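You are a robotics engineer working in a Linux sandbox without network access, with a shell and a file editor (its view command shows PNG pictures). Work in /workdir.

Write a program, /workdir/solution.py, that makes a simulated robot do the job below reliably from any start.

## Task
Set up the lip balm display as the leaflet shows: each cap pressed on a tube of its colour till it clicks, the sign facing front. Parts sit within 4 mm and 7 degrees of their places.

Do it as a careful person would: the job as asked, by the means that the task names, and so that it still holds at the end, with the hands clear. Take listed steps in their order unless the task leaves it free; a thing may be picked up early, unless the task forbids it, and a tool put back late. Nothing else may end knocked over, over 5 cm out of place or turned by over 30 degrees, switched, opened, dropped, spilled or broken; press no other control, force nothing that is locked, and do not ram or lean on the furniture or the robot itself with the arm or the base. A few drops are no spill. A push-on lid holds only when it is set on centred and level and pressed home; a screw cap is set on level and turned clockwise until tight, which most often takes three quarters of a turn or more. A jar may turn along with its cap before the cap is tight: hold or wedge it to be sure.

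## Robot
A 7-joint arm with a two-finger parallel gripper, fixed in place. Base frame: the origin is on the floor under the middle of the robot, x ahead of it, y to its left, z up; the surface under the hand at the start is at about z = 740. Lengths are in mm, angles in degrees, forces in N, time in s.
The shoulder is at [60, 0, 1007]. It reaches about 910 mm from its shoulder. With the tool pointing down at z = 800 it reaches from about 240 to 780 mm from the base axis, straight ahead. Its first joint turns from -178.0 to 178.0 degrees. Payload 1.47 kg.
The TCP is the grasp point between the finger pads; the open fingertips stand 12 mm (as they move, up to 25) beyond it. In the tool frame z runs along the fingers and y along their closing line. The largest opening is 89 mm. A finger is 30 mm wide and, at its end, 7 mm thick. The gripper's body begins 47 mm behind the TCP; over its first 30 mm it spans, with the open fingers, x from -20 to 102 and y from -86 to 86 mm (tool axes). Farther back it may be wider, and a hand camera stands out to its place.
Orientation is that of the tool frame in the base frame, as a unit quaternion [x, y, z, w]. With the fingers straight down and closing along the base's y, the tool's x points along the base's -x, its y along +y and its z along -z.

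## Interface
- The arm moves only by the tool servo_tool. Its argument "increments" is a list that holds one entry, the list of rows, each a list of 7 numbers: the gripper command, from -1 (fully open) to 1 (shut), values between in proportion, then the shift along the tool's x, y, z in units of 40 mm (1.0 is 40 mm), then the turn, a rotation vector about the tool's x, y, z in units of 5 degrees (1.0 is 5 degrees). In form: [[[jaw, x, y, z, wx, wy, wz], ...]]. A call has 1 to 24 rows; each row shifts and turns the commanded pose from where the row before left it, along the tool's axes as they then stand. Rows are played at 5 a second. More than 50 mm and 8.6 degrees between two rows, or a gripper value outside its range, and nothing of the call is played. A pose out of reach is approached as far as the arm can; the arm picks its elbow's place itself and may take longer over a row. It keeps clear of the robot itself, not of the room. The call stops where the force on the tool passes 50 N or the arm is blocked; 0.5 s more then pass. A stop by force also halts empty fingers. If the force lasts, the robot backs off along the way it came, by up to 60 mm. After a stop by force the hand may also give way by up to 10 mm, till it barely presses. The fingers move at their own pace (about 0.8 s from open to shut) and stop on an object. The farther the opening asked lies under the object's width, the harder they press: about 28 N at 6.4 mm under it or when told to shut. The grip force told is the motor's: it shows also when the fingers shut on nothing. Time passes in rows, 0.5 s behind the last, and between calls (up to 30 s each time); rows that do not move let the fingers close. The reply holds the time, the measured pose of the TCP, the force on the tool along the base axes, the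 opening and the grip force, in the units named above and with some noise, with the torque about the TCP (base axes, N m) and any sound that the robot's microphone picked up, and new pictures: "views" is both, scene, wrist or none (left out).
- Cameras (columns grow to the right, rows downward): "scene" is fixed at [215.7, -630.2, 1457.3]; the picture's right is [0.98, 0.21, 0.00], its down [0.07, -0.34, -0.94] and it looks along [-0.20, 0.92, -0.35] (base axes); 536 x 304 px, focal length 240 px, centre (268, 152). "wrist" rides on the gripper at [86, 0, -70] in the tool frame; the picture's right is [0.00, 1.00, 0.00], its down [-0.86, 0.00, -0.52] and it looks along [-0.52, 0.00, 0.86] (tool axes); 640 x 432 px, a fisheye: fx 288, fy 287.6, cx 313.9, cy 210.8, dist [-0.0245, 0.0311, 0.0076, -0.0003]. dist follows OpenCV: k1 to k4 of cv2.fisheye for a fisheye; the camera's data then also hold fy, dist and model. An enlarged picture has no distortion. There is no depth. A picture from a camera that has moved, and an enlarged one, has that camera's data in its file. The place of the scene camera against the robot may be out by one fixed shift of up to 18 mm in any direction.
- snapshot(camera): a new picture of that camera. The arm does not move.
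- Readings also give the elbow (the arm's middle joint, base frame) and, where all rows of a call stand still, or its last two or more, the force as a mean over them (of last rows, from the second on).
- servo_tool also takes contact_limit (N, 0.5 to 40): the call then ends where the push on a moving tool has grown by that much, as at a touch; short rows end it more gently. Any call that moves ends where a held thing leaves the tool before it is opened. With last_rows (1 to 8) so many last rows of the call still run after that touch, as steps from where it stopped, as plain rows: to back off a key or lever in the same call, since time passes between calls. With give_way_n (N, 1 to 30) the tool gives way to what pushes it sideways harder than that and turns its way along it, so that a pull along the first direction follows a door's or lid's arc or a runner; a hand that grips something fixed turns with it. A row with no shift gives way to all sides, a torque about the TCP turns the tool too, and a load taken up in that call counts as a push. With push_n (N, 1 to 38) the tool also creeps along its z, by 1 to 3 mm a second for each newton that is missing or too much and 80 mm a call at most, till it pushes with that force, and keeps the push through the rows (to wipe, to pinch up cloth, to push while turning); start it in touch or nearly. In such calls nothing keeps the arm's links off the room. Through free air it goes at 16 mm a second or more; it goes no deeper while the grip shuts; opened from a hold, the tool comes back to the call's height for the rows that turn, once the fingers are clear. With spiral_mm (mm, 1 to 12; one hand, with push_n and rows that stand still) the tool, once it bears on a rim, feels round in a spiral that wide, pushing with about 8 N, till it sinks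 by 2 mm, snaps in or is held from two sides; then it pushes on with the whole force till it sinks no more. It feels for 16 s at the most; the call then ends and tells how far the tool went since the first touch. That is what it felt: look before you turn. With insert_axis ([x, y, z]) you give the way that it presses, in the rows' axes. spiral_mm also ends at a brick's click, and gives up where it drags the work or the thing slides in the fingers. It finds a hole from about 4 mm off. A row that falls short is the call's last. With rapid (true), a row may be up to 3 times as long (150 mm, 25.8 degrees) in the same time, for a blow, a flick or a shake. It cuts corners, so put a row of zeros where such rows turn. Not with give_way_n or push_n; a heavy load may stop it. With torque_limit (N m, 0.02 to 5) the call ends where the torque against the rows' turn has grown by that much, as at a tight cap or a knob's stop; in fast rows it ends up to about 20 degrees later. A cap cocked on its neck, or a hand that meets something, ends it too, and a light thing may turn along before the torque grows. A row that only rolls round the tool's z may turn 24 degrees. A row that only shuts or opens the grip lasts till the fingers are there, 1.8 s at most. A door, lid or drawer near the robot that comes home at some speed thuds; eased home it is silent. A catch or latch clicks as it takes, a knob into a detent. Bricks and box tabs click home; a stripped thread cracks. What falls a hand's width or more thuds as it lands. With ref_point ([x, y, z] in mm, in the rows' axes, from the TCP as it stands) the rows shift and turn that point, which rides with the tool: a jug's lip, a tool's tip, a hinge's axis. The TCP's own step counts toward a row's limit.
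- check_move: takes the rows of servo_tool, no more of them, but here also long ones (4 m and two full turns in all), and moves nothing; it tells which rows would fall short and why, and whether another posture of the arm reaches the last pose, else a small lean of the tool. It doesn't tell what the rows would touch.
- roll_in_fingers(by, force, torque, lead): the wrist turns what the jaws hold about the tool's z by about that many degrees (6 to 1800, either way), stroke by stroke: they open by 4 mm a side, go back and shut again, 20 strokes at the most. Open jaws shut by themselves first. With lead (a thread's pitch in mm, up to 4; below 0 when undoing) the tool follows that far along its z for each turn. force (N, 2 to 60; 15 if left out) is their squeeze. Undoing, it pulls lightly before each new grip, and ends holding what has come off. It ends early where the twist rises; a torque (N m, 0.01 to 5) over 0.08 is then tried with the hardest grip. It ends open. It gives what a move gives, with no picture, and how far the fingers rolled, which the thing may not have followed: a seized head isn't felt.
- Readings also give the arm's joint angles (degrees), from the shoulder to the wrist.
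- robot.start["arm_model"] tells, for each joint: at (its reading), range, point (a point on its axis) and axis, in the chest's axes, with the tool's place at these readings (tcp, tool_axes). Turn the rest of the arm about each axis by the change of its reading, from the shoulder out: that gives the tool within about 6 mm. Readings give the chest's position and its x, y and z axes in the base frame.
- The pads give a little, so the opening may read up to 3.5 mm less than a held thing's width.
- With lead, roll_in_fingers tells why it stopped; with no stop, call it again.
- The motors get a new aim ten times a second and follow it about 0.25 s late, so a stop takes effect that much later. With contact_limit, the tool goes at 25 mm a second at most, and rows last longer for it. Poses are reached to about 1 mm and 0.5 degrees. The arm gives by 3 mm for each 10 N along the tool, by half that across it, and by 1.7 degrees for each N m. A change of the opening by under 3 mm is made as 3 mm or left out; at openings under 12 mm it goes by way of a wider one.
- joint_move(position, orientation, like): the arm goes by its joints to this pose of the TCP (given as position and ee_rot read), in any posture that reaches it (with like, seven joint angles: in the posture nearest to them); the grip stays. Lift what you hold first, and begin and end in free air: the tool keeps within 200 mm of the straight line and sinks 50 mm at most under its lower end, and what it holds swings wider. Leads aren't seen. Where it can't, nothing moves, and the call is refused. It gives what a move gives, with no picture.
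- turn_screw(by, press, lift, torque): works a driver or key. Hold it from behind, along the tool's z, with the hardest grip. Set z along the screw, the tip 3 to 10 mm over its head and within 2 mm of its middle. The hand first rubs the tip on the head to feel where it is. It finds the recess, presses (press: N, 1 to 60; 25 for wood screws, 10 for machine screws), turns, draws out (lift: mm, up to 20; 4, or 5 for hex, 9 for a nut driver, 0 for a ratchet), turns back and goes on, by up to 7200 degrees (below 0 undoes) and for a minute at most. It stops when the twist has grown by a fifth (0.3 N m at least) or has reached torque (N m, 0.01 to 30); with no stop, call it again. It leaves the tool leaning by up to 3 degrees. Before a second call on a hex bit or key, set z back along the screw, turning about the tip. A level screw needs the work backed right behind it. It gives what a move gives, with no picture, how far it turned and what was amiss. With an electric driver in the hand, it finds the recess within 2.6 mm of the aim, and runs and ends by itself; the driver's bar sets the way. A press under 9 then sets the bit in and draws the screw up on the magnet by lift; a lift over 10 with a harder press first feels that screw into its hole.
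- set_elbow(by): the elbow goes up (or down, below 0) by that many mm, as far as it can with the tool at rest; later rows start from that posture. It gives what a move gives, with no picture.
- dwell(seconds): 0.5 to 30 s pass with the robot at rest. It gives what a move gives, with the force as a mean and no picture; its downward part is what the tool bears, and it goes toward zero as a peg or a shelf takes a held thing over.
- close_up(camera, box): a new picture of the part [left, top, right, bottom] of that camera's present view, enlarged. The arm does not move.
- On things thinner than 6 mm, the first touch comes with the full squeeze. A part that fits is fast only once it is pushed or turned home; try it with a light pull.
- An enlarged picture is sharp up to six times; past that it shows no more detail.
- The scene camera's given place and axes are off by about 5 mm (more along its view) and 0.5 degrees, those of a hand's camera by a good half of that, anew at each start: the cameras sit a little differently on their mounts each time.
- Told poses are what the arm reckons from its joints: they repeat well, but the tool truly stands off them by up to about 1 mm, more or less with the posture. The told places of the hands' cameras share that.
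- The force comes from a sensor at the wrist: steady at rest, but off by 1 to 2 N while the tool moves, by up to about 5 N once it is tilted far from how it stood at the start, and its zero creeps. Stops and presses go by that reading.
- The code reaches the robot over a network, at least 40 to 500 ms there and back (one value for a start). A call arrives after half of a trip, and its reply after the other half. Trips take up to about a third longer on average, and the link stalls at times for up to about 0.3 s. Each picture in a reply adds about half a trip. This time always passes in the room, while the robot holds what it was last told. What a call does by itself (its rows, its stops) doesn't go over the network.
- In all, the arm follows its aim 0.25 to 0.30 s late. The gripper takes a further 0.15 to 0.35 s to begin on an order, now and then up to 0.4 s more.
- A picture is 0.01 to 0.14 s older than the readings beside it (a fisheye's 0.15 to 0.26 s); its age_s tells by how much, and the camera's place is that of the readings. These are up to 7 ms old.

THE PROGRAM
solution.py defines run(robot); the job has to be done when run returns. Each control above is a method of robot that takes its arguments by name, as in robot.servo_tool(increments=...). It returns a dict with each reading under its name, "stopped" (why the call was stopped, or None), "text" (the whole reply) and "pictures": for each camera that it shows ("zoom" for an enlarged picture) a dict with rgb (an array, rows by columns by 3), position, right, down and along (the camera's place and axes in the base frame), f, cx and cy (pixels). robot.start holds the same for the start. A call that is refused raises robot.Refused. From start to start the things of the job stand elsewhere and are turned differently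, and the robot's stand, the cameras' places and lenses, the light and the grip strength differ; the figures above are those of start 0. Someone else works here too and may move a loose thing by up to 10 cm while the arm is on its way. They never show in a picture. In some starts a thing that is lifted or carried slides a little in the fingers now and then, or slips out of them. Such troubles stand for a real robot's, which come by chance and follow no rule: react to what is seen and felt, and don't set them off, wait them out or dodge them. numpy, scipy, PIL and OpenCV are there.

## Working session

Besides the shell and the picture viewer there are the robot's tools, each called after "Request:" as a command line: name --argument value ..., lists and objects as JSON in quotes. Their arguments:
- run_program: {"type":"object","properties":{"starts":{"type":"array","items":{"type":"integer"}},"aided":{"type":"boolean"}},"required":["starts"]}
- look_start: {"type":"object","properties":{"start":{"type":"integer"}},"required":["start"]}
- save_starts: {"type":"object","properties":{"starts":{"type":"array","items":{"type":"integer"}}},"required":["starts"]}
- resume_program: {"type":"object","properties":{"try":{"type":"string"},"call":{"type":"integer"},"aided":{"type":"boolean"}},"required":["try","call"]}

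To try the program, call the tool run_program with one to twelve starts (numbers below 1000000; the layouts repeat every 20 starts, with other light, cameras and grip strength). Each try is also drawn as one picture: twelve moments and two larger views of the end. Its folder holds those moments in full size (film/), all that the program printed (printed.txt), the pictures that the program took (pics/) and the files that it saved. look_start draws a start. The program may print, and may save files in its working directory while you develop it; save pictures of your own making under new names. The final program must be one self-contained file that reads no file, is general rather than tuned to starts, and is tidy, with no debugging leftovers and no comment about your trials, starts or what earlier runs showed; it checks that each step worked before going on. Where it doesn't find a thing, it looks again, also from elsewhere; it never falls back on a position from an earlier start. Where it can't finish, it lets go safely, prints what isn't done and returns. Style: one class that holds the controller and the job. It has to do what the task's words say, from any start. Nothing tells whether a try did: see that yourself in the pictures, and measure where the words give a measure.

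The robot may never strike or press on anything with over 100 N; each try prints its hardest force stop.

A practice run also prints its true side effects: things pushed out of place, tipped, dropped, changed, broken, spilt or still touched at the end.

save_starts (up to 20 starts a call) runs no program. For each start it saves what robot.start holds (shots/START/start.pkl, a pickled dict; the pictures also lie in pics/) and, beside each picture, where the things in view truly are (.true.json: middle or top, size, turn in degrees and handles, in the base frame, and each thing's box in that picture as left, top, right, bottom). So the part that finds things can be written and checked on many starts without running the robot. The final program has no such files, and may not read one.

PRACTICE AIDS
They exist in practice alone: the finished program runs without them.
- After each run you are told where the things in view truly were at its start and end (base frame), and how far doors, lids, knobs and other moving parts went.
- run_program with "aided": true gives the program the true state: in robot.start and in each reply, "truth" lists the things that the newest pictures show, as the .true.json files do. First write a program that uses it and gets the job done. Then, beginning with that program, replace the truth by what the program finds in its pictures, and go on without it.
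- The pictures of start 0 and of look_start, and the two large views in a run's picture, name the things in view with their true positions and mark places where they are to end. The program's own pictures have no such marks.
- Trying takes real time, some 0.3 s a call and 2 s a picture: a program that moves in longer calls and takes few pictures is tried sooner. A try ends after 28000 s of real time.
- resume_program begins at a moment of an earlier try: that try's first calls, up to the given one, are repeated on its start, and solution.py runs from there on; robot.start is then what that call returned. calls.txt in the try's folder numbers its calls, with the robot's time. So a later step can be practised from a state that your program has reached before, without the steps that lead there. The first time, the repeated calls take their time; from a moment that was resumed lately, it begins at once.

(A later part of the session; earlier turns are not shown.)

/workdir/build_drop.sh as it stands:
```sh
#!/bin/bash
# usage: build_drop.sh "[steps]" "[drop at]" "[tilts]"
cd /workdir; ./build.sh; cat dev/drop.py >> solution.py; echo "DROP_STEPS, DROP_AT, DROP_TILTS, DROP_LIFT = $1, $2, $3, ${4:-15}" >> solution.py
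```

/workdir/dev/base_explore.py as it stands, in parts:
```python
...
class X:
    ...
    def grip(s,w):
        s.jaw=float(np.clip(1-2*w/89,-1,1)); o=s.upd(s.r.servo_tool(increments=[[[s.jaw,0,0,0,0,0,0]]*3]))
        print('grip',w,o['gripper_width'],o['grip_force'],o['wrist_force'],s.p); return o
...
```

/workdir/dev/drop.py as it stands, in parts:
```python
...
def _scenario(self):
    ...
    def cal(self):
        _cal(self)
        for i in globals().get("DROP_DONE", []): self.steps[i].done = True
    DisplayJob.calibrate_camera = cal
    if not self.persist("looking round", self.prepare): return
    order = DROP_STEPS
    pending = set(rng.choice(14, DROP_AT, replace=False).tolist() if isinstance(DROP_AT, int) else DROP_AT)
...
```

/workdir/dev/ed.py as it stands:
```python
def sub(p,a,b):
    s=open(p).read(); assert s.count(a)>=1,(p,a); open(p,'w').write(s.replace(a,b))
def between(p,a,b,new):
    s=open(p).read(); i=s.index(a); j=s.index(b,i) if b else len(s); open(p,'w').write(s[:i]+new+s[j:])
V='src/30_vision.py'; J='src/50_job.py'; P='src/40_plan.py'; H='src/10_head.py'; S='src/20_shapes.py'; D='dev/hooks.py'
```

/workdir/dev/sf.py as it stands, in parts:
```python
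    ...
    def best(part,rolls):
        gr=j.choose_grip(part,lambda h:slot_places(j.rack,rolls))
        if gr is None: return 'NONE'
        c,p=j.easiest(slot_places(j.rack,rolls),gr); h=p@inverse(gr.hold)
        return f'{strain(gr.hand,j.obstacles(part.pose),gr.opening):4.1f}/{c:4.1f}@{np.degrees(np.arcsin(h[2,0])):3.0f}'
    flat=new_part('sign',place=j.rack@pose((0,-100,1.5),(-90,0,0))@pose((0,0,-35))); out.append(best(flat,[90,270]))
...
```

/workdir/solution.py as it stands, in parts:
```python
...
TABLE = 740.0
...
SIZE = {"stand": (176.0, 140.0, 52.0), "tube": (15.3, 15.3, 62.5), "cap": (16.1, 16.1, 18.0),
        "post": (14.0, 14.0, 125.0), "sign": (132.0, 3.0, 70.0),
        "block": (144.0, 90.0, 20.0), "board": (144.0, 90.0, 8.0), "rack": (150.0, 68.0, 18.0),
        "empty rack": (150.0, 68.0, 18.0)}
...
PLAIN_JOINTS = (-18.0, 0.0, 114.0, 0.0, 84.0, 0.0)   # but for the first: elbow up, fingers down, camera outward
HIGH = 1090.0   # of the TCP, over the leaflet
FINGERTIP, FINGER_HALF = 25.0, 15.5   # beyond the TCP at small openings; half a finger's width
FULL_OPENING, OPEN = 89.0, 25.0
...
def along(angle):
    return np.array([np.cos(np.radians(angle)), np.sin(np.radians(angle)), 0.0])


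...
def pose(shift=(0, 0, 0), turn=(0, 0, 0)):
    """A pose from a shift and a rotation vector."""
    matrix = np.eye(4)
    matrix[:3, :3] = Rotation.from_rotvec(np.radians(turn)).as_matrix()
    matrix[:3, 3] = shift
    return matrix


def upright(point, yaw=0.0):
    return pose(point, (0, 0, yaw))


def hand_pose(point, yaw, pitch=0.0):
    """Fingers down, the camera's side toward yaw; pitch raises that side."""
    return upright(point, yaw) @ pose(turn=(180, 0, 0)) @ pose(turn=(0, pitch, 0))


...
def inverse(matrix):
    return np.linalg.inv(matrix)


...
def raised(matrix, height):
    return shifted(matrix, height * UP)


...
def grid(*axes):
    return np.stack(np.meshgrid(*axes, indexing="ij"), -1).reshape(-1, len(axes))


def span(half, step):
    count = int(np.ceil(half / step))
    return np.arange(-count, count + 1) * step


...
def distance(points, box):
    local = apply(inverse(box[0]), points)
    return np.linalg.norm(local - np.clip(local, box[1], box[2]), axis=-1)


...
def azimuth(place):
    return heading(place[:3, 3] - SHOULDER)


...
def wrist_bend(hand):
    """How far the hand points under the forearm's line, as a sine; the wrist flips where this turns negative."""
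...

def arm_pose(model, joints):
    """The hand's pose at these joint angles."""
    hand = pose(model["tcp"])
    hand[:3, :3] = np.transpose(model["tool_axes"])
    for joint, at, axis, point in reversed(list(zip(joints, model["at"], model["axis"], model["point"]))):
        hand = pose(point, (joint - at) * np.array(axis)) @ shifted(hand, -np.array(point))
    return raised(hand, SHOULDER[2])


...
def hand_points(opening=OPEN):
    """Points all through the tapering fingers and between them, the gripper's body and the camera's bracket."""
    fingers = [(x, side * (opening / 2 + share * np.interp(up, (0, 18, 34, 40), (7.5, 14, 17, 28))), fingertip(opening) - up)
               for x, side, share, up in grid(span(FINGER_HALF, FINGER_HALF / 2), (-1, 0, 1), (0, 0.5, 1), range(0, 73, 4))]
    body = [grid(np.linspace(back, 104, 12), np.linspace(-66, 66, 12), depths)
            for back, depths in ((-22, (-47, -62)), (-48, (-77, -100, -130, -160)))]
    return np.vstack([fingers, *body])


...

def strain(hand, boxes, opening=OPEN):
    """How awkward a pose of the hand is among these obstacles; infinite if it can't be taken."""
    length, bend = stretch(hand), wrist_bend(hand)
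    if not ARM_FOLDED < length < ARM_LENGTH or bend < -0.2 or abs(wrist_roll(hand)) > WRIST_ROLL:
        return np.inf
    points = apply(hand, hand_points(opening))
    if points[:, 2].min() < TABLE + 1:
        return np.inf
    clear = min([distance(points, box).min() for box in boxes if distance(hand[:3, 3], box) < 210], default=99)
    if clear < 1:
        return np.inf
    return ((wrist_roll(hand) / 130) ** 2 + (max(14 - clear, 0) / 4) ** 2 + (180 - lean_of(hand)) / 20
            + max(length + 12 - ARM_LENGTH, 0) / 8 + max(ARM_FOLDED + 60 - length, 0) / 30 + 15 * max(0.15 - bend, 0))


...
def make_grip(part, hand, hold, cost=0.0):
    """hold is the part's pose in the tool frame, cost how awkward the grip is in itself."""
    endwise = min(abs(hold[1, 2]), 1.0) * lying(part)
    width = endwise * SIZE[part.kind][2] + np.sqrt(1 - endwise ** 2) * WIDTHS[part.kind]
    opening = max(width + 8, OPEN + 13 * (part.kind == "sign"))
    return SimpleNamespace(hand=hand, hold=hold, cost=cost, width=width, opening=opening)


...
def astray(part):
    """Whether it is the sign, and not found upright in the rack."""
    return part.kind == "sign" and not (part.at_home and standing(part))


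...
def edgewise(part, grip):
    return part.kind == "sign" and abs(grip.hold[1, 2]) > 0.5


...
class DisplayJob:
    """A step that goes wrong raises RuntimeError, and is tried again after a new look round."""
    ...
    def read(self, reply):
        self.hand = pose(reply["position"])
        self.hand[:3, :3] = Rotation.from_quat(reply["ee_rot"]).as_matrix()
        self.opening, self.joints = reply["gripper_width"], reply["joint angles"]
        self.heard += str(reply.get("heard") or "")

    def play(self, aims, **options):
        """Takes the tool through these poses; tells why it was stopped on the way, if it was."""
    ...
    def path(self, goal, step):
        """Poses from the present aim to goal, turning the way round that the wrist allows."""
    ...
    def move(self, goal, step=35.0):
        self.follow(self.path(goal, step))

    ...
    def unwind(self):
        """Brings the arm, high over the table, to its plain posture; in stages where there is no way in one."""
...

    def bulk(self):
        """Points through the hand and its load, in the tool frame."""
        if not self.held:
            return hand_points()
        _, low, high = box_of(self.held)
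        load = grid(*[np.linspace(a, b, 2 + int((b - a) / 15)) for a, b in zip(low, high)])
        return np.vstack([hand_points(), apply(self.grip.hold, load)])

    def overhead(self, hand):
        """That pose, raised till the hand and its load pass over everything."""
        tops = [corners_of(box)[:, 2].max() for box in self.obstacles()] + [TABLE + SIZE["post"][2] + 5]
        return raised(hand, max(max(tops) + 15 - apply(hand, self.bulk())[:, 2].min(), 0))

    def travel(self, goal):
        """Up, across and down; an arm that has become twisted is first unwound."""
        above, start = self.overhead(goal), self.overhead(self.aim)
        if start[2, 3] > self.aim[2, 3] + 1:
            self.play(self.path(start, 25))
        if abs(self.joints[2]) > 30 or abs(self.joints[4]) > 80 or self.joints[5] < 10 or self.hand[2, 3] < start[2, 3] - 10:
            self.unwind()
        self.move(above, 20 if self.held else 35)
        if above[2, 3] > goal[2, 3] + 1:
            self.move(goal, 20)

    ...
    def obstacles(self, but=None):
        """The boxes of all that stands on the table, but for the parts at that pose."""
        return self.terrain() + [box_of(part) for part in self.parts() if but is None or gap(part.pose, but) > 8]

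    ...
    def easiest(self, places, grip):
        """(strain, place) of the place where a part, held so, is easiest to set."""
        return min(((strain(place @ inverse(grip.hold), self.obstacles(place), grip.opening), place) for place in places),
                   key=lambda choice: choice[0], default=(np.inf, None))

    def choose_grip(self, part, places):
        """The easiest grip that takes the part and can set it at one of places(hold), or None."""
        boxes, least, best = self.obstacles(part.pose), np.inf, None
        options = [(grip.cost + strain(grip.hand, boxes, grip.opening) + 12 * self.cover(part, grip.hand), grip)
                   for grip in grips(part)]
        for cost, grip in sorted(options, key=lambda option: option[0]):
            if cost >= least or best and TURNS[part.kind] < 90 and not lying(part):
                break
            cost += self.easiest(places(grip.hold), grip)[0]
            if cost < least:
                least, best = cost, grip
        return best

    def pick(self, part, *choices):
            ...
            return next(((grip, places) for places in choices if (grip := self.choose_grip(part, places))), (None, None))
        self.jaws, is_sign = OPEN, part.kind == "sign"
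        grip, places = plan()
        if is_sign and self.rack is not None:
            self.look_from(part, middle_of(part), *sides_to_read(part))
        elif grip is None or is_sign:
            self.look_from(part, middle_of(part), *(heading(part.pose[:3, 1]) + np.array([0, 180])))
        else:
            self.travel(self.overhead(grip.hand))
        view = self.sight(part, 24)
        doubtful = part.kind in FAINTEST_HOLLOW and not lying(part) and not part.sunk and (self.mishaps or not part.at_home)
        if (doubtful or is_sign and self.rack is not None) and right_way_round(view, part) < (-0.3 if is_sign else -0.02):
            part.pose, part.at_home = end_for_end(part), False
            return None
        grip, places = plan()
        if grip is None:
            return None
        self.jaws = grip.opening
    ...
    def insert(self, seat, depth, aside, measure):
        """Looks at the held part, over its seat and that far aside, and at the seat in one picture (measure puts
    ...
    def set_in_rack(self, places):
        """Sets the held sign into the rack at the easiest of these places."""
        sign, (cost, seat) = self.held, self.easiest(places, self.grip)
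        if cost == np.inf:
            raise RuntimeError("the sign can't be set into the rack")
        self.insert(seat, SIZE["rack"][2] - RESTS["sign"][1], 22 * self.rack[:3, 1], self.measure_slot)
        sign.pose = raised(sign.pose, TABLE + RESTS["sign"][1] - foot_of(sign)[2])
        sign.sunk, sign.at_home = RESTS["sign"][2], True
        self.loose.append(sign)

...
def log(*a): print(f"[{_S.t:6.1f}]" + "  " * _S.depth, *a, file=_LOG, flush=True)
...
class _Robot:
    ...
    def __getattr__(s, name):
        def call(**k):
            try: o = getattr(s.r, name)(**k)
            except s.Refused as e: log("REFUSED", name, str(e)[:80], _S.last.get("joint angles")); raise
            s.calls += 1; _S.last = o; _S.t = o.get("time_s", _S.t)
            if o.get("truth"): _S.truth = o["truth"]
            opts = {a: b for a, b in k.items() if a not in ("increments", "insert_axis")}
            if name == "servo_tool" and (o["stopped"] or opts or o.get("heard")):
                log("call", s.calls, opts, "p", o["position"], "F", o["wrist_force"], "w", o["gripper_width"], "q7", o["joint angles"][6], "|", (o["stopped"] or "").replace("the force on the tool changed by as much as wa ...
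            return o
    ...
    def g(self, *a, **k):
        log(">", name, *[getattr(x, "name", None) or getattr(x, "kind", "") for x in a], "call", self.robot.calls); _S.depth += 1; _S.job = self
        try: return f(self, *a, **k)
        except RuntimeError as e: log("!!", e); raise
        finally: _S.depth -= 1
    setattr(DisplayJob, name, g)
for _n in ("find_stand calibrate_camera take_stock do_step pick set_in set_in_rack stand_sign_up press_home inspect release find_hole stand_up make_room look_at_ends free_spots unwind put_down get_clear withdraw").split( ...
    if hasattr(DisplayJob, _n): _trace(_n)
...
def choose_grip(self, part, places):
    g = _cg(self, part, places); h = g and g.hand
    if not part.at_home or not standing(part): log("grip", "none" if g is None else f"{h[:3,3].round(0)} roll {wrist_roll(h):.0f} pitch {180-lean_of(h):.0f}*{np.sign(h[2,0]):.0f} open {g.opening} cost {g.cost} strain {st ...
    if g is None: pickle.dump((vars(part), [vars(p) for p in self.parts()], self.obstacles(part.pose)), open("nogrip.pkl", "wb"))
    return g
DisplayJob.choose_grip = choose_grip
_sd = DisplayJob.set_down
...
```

```bash
cd /workdir && python - <<'E'
exec(open('dev/ed.py').read())
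sub(H,'''HIGH = 1090.0''','''FLIPPED_JOINTS = (10.0, 0.0, 110.0, 0.0, -45.0, 0.0)   # likewise, with the wrist bent upward
HIGH = 1090.0''')
sub(P,'''def arm_pose(''','''def flipped(hand):
    return wrist_bend(hand) < -0.2


def arm_pose(''')
sub(P,'''def strain(hand, boxes, opening=OPEN):''','''def strain(hand, boxes, opening=OPEN, may_flip=False):''')
sub(P,'''or bend < -0.2 or abs''','''or flipped(hand) and not may_flip or abs''')
sub(P,'''the gripper's body and the camera's bracket."""''','''the gripper's body, the camera's bracket and the wrist."""''')
sub(P,'''    return np.vstack([fingers, *body])''','''    return np.vstack([fingers, *body, grid(span(55, 11), span(55, 11), range(-310, -160, 30))])''')
sub(P,'''if distance(hand[:3, 3], box) < 210]''','''if distance(hand[:3, 3], box) < 210 + 130 * may_flip]''')
sub(P,'''width=width, opening=opening)''','''width=width, opening=opening, may_flip=astray(part))''')
sub(J,'''self.obstacles(place), grip.opening), place) for place in places),''','''self.obstacles(place), grip.opening, grip.may_flip), place)
                    for place in places),''')
sub(J,'''strain(grip.hand, boxes, grip.opening) + 12''','''strain(grip.hand, boxes, grip.opening, grip.may_flip) + 12''')
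sub(J,'''    def bulk(self):''','''    def flip_wrist(self, hand):
        """Goes to that pose, raised high over the table, with the wrist bent upward."""
        self.unwind()
        self.move(hand_pose((*hand[:2, 3] - 60 * along(azimuth(hand))[:2], hand[2, 3] + 40), azimuth(hand), 30), 20)
        self.read(self.robot.joint_move(position=raised(hand, 40)[:3, 3].tolist(), like=[azimuth(hand), *FLIPPED_JOINTS],
                                        orientation=Rotation.from_matrix(hand[:3, :3]).as_quat().tolist()))
        self.aim = self.hand

    def bulk(self):''')
between(J,'''    def travel(self, goal):''','''        self.move(above, 20 if''','''    def travel(self, goal, flip=False):
        """Up, across and down; an arm that has become twisted is first unwound."""
        above, start = self.overhead(goal), self.overhead(self.aim)
        if start[2, 3] > self.aim[2, 3] + 1:
            self.play(self.path(start, 25))
        if flip:
            self.flip_wrist(above)
        elif abs(self.joints[2]) > 30 or abs(self.joints[4]) > 80 or self.joints[5] < 10 or self.hand[2, 3] < start[2, 3] - 10:
            self.unwind()
''')
sub(J,'''> 30:
            self.travel(self.overhead(grip.hand))''','''> 30:
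            self.travel(self.overhead(grip.hand), flipped(grip.hand))''')
sub(J,'''        self.insert(seat, SIZE["rack"][2]''','''        goal = seat @ inverse(self.grip.hold)
        self.travel(self.overhead(goal), flipped(goal))
        self.insert(seat, SIZE["rack"][2]''')
sub(D,'''    return g
DisplayJob.choose_grip''','''    if g is not None and g.may_flip: log("   bend", round(wrist_bend(h), 2), "edgewise", edgewise(part, g))
    return g
DisplayJob.choose_grip''')
sub(D,'stand_sign_up press_home','stand_sign_up flip_wrist press_home')
sub(D,'''"q7", o["joint angles"][6],''','''"q", np.round(o["joint angles"][2:]).astype(int),''')
sub('dev/drop.py','''        for i in globals().get("DROP_DONE", []): self.steps[i].done = True
''','''        for i in globals().get("DROP_DONE", []): self.steps[i].done = True
        if "DROP_RACK" in globals():
            x, y, yaw = DROP_RACK; self.rack = upright((x, y, TABLE), yaw) @ pose((0, -20, 0)); self.mishaps.append(self.rack[:3, 3])
''')
E
sed -i 's/strain(gr.hand,j.obstacles(part.pose),gr.opening)/strain(gr.hand,j.obstacles(part.pose),gr.opening,True)/' dev/sf.py; python dev/sf.py
./build_drop.sh "[14]" "[]" "[0]"; echo "DROP_DONE=range(14); DROP_RACK=(513,-439,-87)" >> solution.py; grep -n joint_move runs/050_start127/calls.txt | tr '\n' ';' | cut -c1-600
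```

```text
0 577 22  1.7/14.1@ 60 | NONE | NONE | NONE | NONE | NONE | NONE
1 627 54  1.5/ 4.9@ 60 | NONE | NONE | NONE | NONE | NONE | NONE
2 687 17  1.8/13.1@ 60 | NONE |  3.6/ 1.9@-25 |  3.6/ 1.9@-25 | NONE |  1.9/ 3.6@ 65 |  1.9/ 3.6@ 65
3 712 4  1.9/13.8@ 60 | NONE | NONE | NONE | NONE | NONE | NONE
4 669 17  1.8/13.5@ 60 |  0.3/ 6.5@ 90 |  3.2/ 2.3@-32 |  3.2/ 2.3@-32 |  0.3/ 6.5@ 90 |  2.3/ 3.2@ 58 |  2.3/ 3.2@ 58
5 694 26  1.7/11.3@ 60 | NONE |  3.2/ 2.4@-32 |  3.2/ 2.4@-32 | NONE |  2.4/ 3.2@ 58 |  2.4/ 3.2@ 58
6 535 37  1.6/10.5@ 60 |  1.8/ 4.2@ 58 |  4.4/ 1.8@-32 |  4.4/ 1.8@-32 |  1.8/ 4.2@ 58 |  1.8/ 4.4@ 58 |  1.8/ 4.4@ 58
7 617 48  1.6/ 6.6@ 60 | NONE |  8.6/ 2.7@-32 |  8.6/ 2.7@-32 | NONE |  2.7/ 8.6@ 58 |  2.7/ 8.6@ 58
8 624 26  1.7/12.6@ 60 | NONE | 12.6/ 2.3@-25 | 12.6/ 2.3@-25 | NONE |  0.2/10.4@ 90 |  0.2/10.4@ 90
9 669 32  1.7/10.3@ 60 | NONE |  3.1/ 2.5@-32 |  3.1/ 2.5@-32 | NONE |  2.5/ 3.1@ 58 |  2.5/ 3.1@ 58
10 657 25  1.7/12.2@ 60 |  0.2/ 6.2@ 90 |  4.0/ 1.5@ 25 |  4.0/ 1.5@ 25 |  0.2/ 6.2@ 90 |  1.5/ 4.0@-65 |  1.5/ 4.0@-65
11 655 37  1.6/ 9.2@ 60 | NONE |  3.8/ 2.5@-32 |  3.8/ 2.5@-32 | NONE |  2.5/ 3.8@ 58 |  2.5/ 3.8@ 58
12 653 10  1.8/13.4@ 60 |  2.4/ 3.7@ 65 |  3.7/ 1.6@-25 |  3.7/ 1.6@-25 |  2.4/ 3.7@ 65 |  1.6/ 3.7@ 65 |  1.6/ 3.7@ 65
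13 560 41  1.6/ 9.2@ 60 | NONE | NONE | NONE | NONE | NONE | NONE
14 634 20  1.8/13.5@ 60 | NONE |  3.6/ 1.5@-25 |  3.6/ 1.5@-25 | NONE |  1.5/ 3.6@ 65 |  1.5/ 3.6@ 65
15 601 13  1.8/14.3@ 60 |  1.9/ 3.3@ 58 |  3.3/ 1.9@-32 |  3.3/ 1.9@-32 |  1.9/ 3.3@ 58 |  1.9/ 3.3@ 58 |  1.9/ 3.3@ 58
16 711 23  1.7/11.6@ 60 | NONE |  4.0/ 1.5@ 25 |  4.0/ 1.5@ 25 | NONE |  1.5/ 4.0@-65 |  1.5/ 4.0@-65
17 585 24  1.7/13.4@ 60 |  1.8/ 3.2@ 58 |  3.2/ 1.9@-32 |  3.2/ 1.9@-32 |  1.8/ 3.2@ 58 |  1.9/ 3.2@ 58 |  1.9/ 3.2@ 58
18 719 29  1.4/11.8@ 65 | NONE |  4.0/ 1.5@ 25 |  4.0/ 1.5@ 25 | NONE |  1.5/ 4.0@-65 |  1.5/ 4.0@-65
19 702 41  1.6/ 9.3@ 65 | NONE |  6.6/ 5.0@-32 |  6.6/ 5.0@-32 | NONE |  5.0/ 6.6@ 58 |  5.0/ 6.6@ 58
1867 solution.py
3:3 4.3 s joint_move;11:11 23.9 s joint_move;273:273 474.7 s joint_move;421:421 750.0 s joint_move;457:457 809.7 s joint_move;467:467 827.6 s joint_move;503:503 884.5 s joint_move;514:514 906.6 s joint_move;550:550 966.0 s joint_move;586:586 1014.6 s joint_move;592:592 1027.8 s joint_move;624:624 1077.8 s joint_move;634:634 1096.1 s joint_move;670:670 1154.6 s joint_move;706:706 1204.7 s joint_move;712:712 1217.7 s joint_move;744:744 1265.4 s joint_move;754:754 1283.3 s joint_move;790:790 1345.5 s joint_move;
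```

```bash
cd /workdir && ls && wc -l src/*.py && cat build.sh build_drop.sh && cat dev/hooks.py dev/drop.py dev/ed.py
```

```text
build.sh
build_drop.sh
dev
log.txt
pics
runs
shots
solution.py
src
start0
  158 src/10_head.py
  222 src/20_shapes.py
  349 src/30_vision.py
  199 src/40_plan.py
  845 src/50_job.py
 1773 total
#!/bin/bash
cd /workdir
cat src/*.py > solution.py
if [ "$1" != final ]; then cat dev/hooks.py >> solution.py; fi
python -c "import solution" && rm -rf __pycache__ && wc -l solution.py
#!/bin/bash
# usage: build_drop.sh "[steps]" "[drop at]" "[tilts]"
cd /workdir; ./build.sh; cat dev/drop.py >> solution.py; echo "DROP_STEPS, DROP_AT, DROP_TILTS, DROP_LIFT = $1, $2, $3, ${4:-15}" >> solution.py


# ================================================================ development hooks
import pickle, time as _time
np.set_printoptions(precision=2, suppress=True, linewidth=200)
_LOG = open("log.txt", "w"); _S = SimpleNamespace(n=0, job=None, truth=[], t=0, depth=0, view=None)
def log(*a): print(f"[{_S.t:6.1f}]" + "  " * _S.depth, *a, file=_LOG, flush=True)
def desc(P): return "none" if P is None else f"{P[:3,3].round(1)} yaw {heading(P[:3,0]):.1f} lean {lean_of(P):.1f}"
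class _Robot:
    def __init__(s, r): s.r = r; s.start = r.start; s.Refused = r.Refused; s.calls = 0
    def __getattr__(s, name):
        def call(**k):
            try: o = getattr(s.r, name)(**k)
            except s.Refused as e: log("REFUSED", name, str(e)[:80], _S.last.get("joint angles")); raise
            s.calls += 1; _S.last = o; _S.t = o.get("time_s", _S.t)
            if o.get("truth"): _S.truth = o["truth"]
            opts = {a: b for a, b in k.items() if a not in ("increments", "insert_axis")}
            if name == "servo_tool" and (o["stopped"] or opts or o.get("heard")):
                log("call", s.calls, opts, "p", o["position"], "F", o["wrist_force"], "w", o["gripper_width"], "q", np.round(o["joint angles"][2:]).astype(int), "|", (o["stopped"] or "").replace("the force on the tool changed by as much as was asked","touch").replace("stopped in ","").split("; the commanded")[0][:260], "|", o.get("heard") or "")
            return o
        return call
_make_view = make_view
def make_view(*a):
    v = _make_view(*a); _S.n += 1; v.n = _S.n; v.truth = _S.truth
    d = {k: x for k, x in vars(v).items() if k not in ("image", "cache", "rgb")}
    d["png"] = cv2.imencode(".jpg", v.rgb[..., ::-1], [cv2.IMWRITE_JPEG_QUALITY, 96])[1]; d["white"] = a[2]
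    pickle.dump(d, open(f"v{v.n:03d}.pkl", "wb")); return v
_FITS = []
_NAMES = {"tube": "lip balm", "cap": "balm cap", "post": "sign post", "sign": "display sign", "stand": "display stand", "block": "pouring block", "board": "cap board", "rack": "sign holder", "empty rack": "sign holder"}
def _note(tag, view, part, P, q):
    c = apply(P, (0, 0, SIZE[part.kind][2] / 2)); T = [t for t in view.truth if _NAMES[part.kind] in t["name"]]; e = ""
    if T and q > 0.3:
        t = min(T, key=lambda t: np.linalg.norm(c - t["centre"])); e = f"err {(c - t['centre']).round(1)} tilt {t['tilt']} yaw {t['yaw']}"
    if tag != "loc" or part is not getattr(_S.job, "held", None) and (q > 0.5 or _S.depth > 1): log(tag, f"v{view.n}", part.kind, part.colour or "", desc(P), f"q {q:.2f}", e)
    _FITS.append((tag, view.n, part.kind, part.colour, part.sunk, P, q)); pickle.dump(_FITS, open("fits.pkl", "wb"))
_locate = locate
def locate(view, part, *a, **k):
    P, q = _locate(view, part, *a, **k); _note("loc", view, part, P, q); return P, q
def _trace(name):
    f = getattr(DisplayJob, name)
    def g(self, *a, **k):
        log(">", name, *[getattr(x, "name", None) or getattr(x, "kind", "") for x in a], "call", self.robot.calls); _S.depth += 1; _S.job = self
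        try: return f(self, *a, **k)
        except RuntimeError as e: log("!!", e); raise
        finally: _S.depth -= 1
    setattr(DisplayJob, name, g)
for _n in ("find_stand calibrate_camera take_stock do_step pick set_in set_in_rack stand_sign_up flip_wrist press_home inspect release find_hole stand_up make_room look_at_ends free_spots unwind put_down get_clear withdraw").split():
    if hasattr(DisplayJob, _n): _trace(_n)
_mh = DisplayJob.measure_hold
def measure_hold(self, view, *a, **k):
    before = self.grip.hold; q = _mh(self, view, *a, **k); _note("hold", view, self.held, view.hand @ self.grip.hold, q or 0)
    log("   hold", before[:3, 3], "->", self.grip.hold[:3, 3], "turn", turn_of(self.grip.hold @ inverse(before))); return q
DisplayJob.measure_hold = measure_hold
_cc = DisplayJob.calibrate_camera
def calibrate_camera(self):
    _cc(self); log("mount", self.mount[:3, 3], turn_of(self.mount), desc(self.stand.pose))
DisplayJob.calibrate_camera = calibrate_camera
_run = run
def run(robot):
    t = _time.process_time()
    try: _run(_Robot(robot))
    finally: log("end cpu", round(_time.process_time() - t))

_fs = fallen_sign
def fallen_sign(view):
    p = _fs(view)
    if p.pose is not None: _note("sheet", view, p, p.pose, p.quality)
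    return p
_ho = right_way_round
def right_way_round(view, part):
    h = _ho(view, part); log("hollowness (right way round)", f"v{view.n}", round(float(h), 2)); return h
_cg = DisplayJob.choose_grip
def choose_grip(self, part, places):
    g = _cg(self, part, places); h = g and g.hand
    if not part.at_home or not standing(part): log("grip", "none" if g is None else f"{h[:3,3].round(0)} roll {wrist_roll(h):.0f} pitch {180-lean_of(h):.0f}*{np.sign(h[2,0]):.0f} open {g.opening} cost {g.cost} strain {strain(h, self.obstacles(part.pose), g.opening):.1f}")
    if g is None: pickle.dump((vars(part), [vars(p) for p in self.parts()], self.obstacles(part.pose)), open("nogrip.pkl", "wb"))
    if g is not None and g.may_flip: log("   bend", round(wrist_bend(h), 2), "edgewise", edgewise(part, g))
    return g
DisplayJob.choose_grip = choose_grip
_sd = DisplayJob.set_down
def set_down(self, places):
    c, p = self.easiest(places, self.grip)
    if p is not None:
        h = p @ inverse(self.grip.hold); log("set_down", len(places), f"strain {c:.1f}", desc(p), f"roll {wrist_roll(h):.0f} pitch {180-lean_of(h):.0f}*{np.sign(h[2,0]):.0f}")
    return _sd(self, places)
DisplayJob.set_down = set_down

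_mv = DisplayJob.follow
def follow(self, aims):
    start, goal = self.aim, aims[-1]
    try: return _mv(self, aims)
    except RuntimeError:
        log("move from", desc(start), "to", desc(goal), "at", desc(self.hand), "stretch", round(stretch(self.hand)), "bend", round(wrist_bend(self.hand), 2), _S.last["joint angles"], _S.last["elbow"], _S.last["text"][:400].replace("\n", " ")); raise
DisplayJob.follow = follow


# ================================================================ practice: simulated drops
import zlib
def _scenario(self):
    rng = np.random.default_rng(zlib.crc32(self.lens.rgb.tobytes()))
    self.robot.start.setdefault("arm_model", {"at": [46.97, 2.34, 0.34, 99.93, 0.02, 77.72, -132.66], "range": [[-175.0, 175.0], [-116.0, 118.0], [-175.0, 175.0], [-3.0, 181.0], [-175.0, 175.0], [-95.0, 178.0], [-175.0, 175.0]], "point": [[60.0, 0.0, 0.0], [60.0, 0.0, 0.0], [68.2, 8.7, 292.8], [103.7, 47.3, 290.6], [341.8, 305.4, 293.6], [341.8, 305.4, 293.6], [393.3, 361.3, 196.6]], "axis": [[0.0, 0.0, 1.0], [-0.731, 0.6824, 0.0], [0.0279, 0.0298, 0.9992], [-0.735, 0.6781, 0.0002], [0.6625, 0.7183, -0.2125], [-0.735, 0.6781, 0.0005], [-0.0003, 0.0005, -1.0]], "slides": [False, False, False, False, False, False, False], "tcp": [393.3, 361.4, 46.8], "tool_axes": [[-1.0, 0.0006, 0.0003], [0.0006, 1.0, 0.0005], [-0.0003, 0.0005, -1.0]]})
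    _cal = DisplayJob.calibrate_camera
    def cal(self):
        _cal(self)
        for i in globals().get("DROP_DONE", []): self.steps[i].done = True
        if "DROP_RACK" in globals():
            x, y, yaw = DROP_RACK; self.rack = upright((x, y, TABLE), yaw) @ pose((0, -20, 0)); self.mishaps.append(self.rack[:3, 3])
    DisplayJob.calibrate_camera = cal
    if not self.persist("looking round", self.prepare): return
    order = DROP_STEPS
    pending = set(rng.choice(14, DROP_AT, replace=False).tolist() if isinstance(DROP_AT, int) else DROP_AT)
    _carry, _follow, _do = DisplayJob.carry, DisplayJob.follow, DisplayJob.set_in
    def set_in(self, step):
        _S.drop = self.steps.index(step) in pending; pending.discard(self.steps.index(step)); _S.follows = 0
        return _do(self, step)
    def follow(self, aims):
        if getattr(_S, "drop", False):
            _S.follows += 1
            if _S.follows == 2:
                _S.drop = False; k = int(rng.uniform(0.1, 0.9) * len(aims)); tilt = rng.choice(DROP_TILTS)
                if tilt:
                    self.play(aims[:k + 1]); self.move(raised(self.aim, DROP_LIFT) @ pose(turn=(0, tilt, 0))); self.jaws = 40; self.play([self.aim] * 4)
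                else:
                    self.play(aims[:max(k - 2, 1)]); self.jaws = 40; self.play(aims[max(k - 2, 1):k + 4] or [self.aim])
                log("DROPPED", self.held.kind, desc(self.hand @ self.grip.hold)); self.jaws = OPEN
                raise RuntimeError("dropped on purpose")
        return _follow(self, aims)
    DisplayJob.set_in, DisplayJob.follow = set_in, follow
    for i in order:
        step = self.steps[i]
        if not self.persist(step.name, self.do_step, step): print("FAILED", step.name); break
    self.persist("withdrawing", self.withdraw)
DisplayJob.run = _scenario
def sub(p,a,b):
    s=open(p).read(); assert s.count(a)>=1,(p,a); open(p,'w').write(s.replace(a,b))
def between(p,a,b,new):
    s=open(p).read(); i=s.index(a); j=s.index(b,i) if b else len(s); open(p,'w').write(s[:i]+new+s[j:])
V='src/30_vision.py'; J='src/50_job.py'; P='src/40_plan.py'; H='src/10_head.py'; S='src/20_shapes.py'; D='dev/hooks.py'
```

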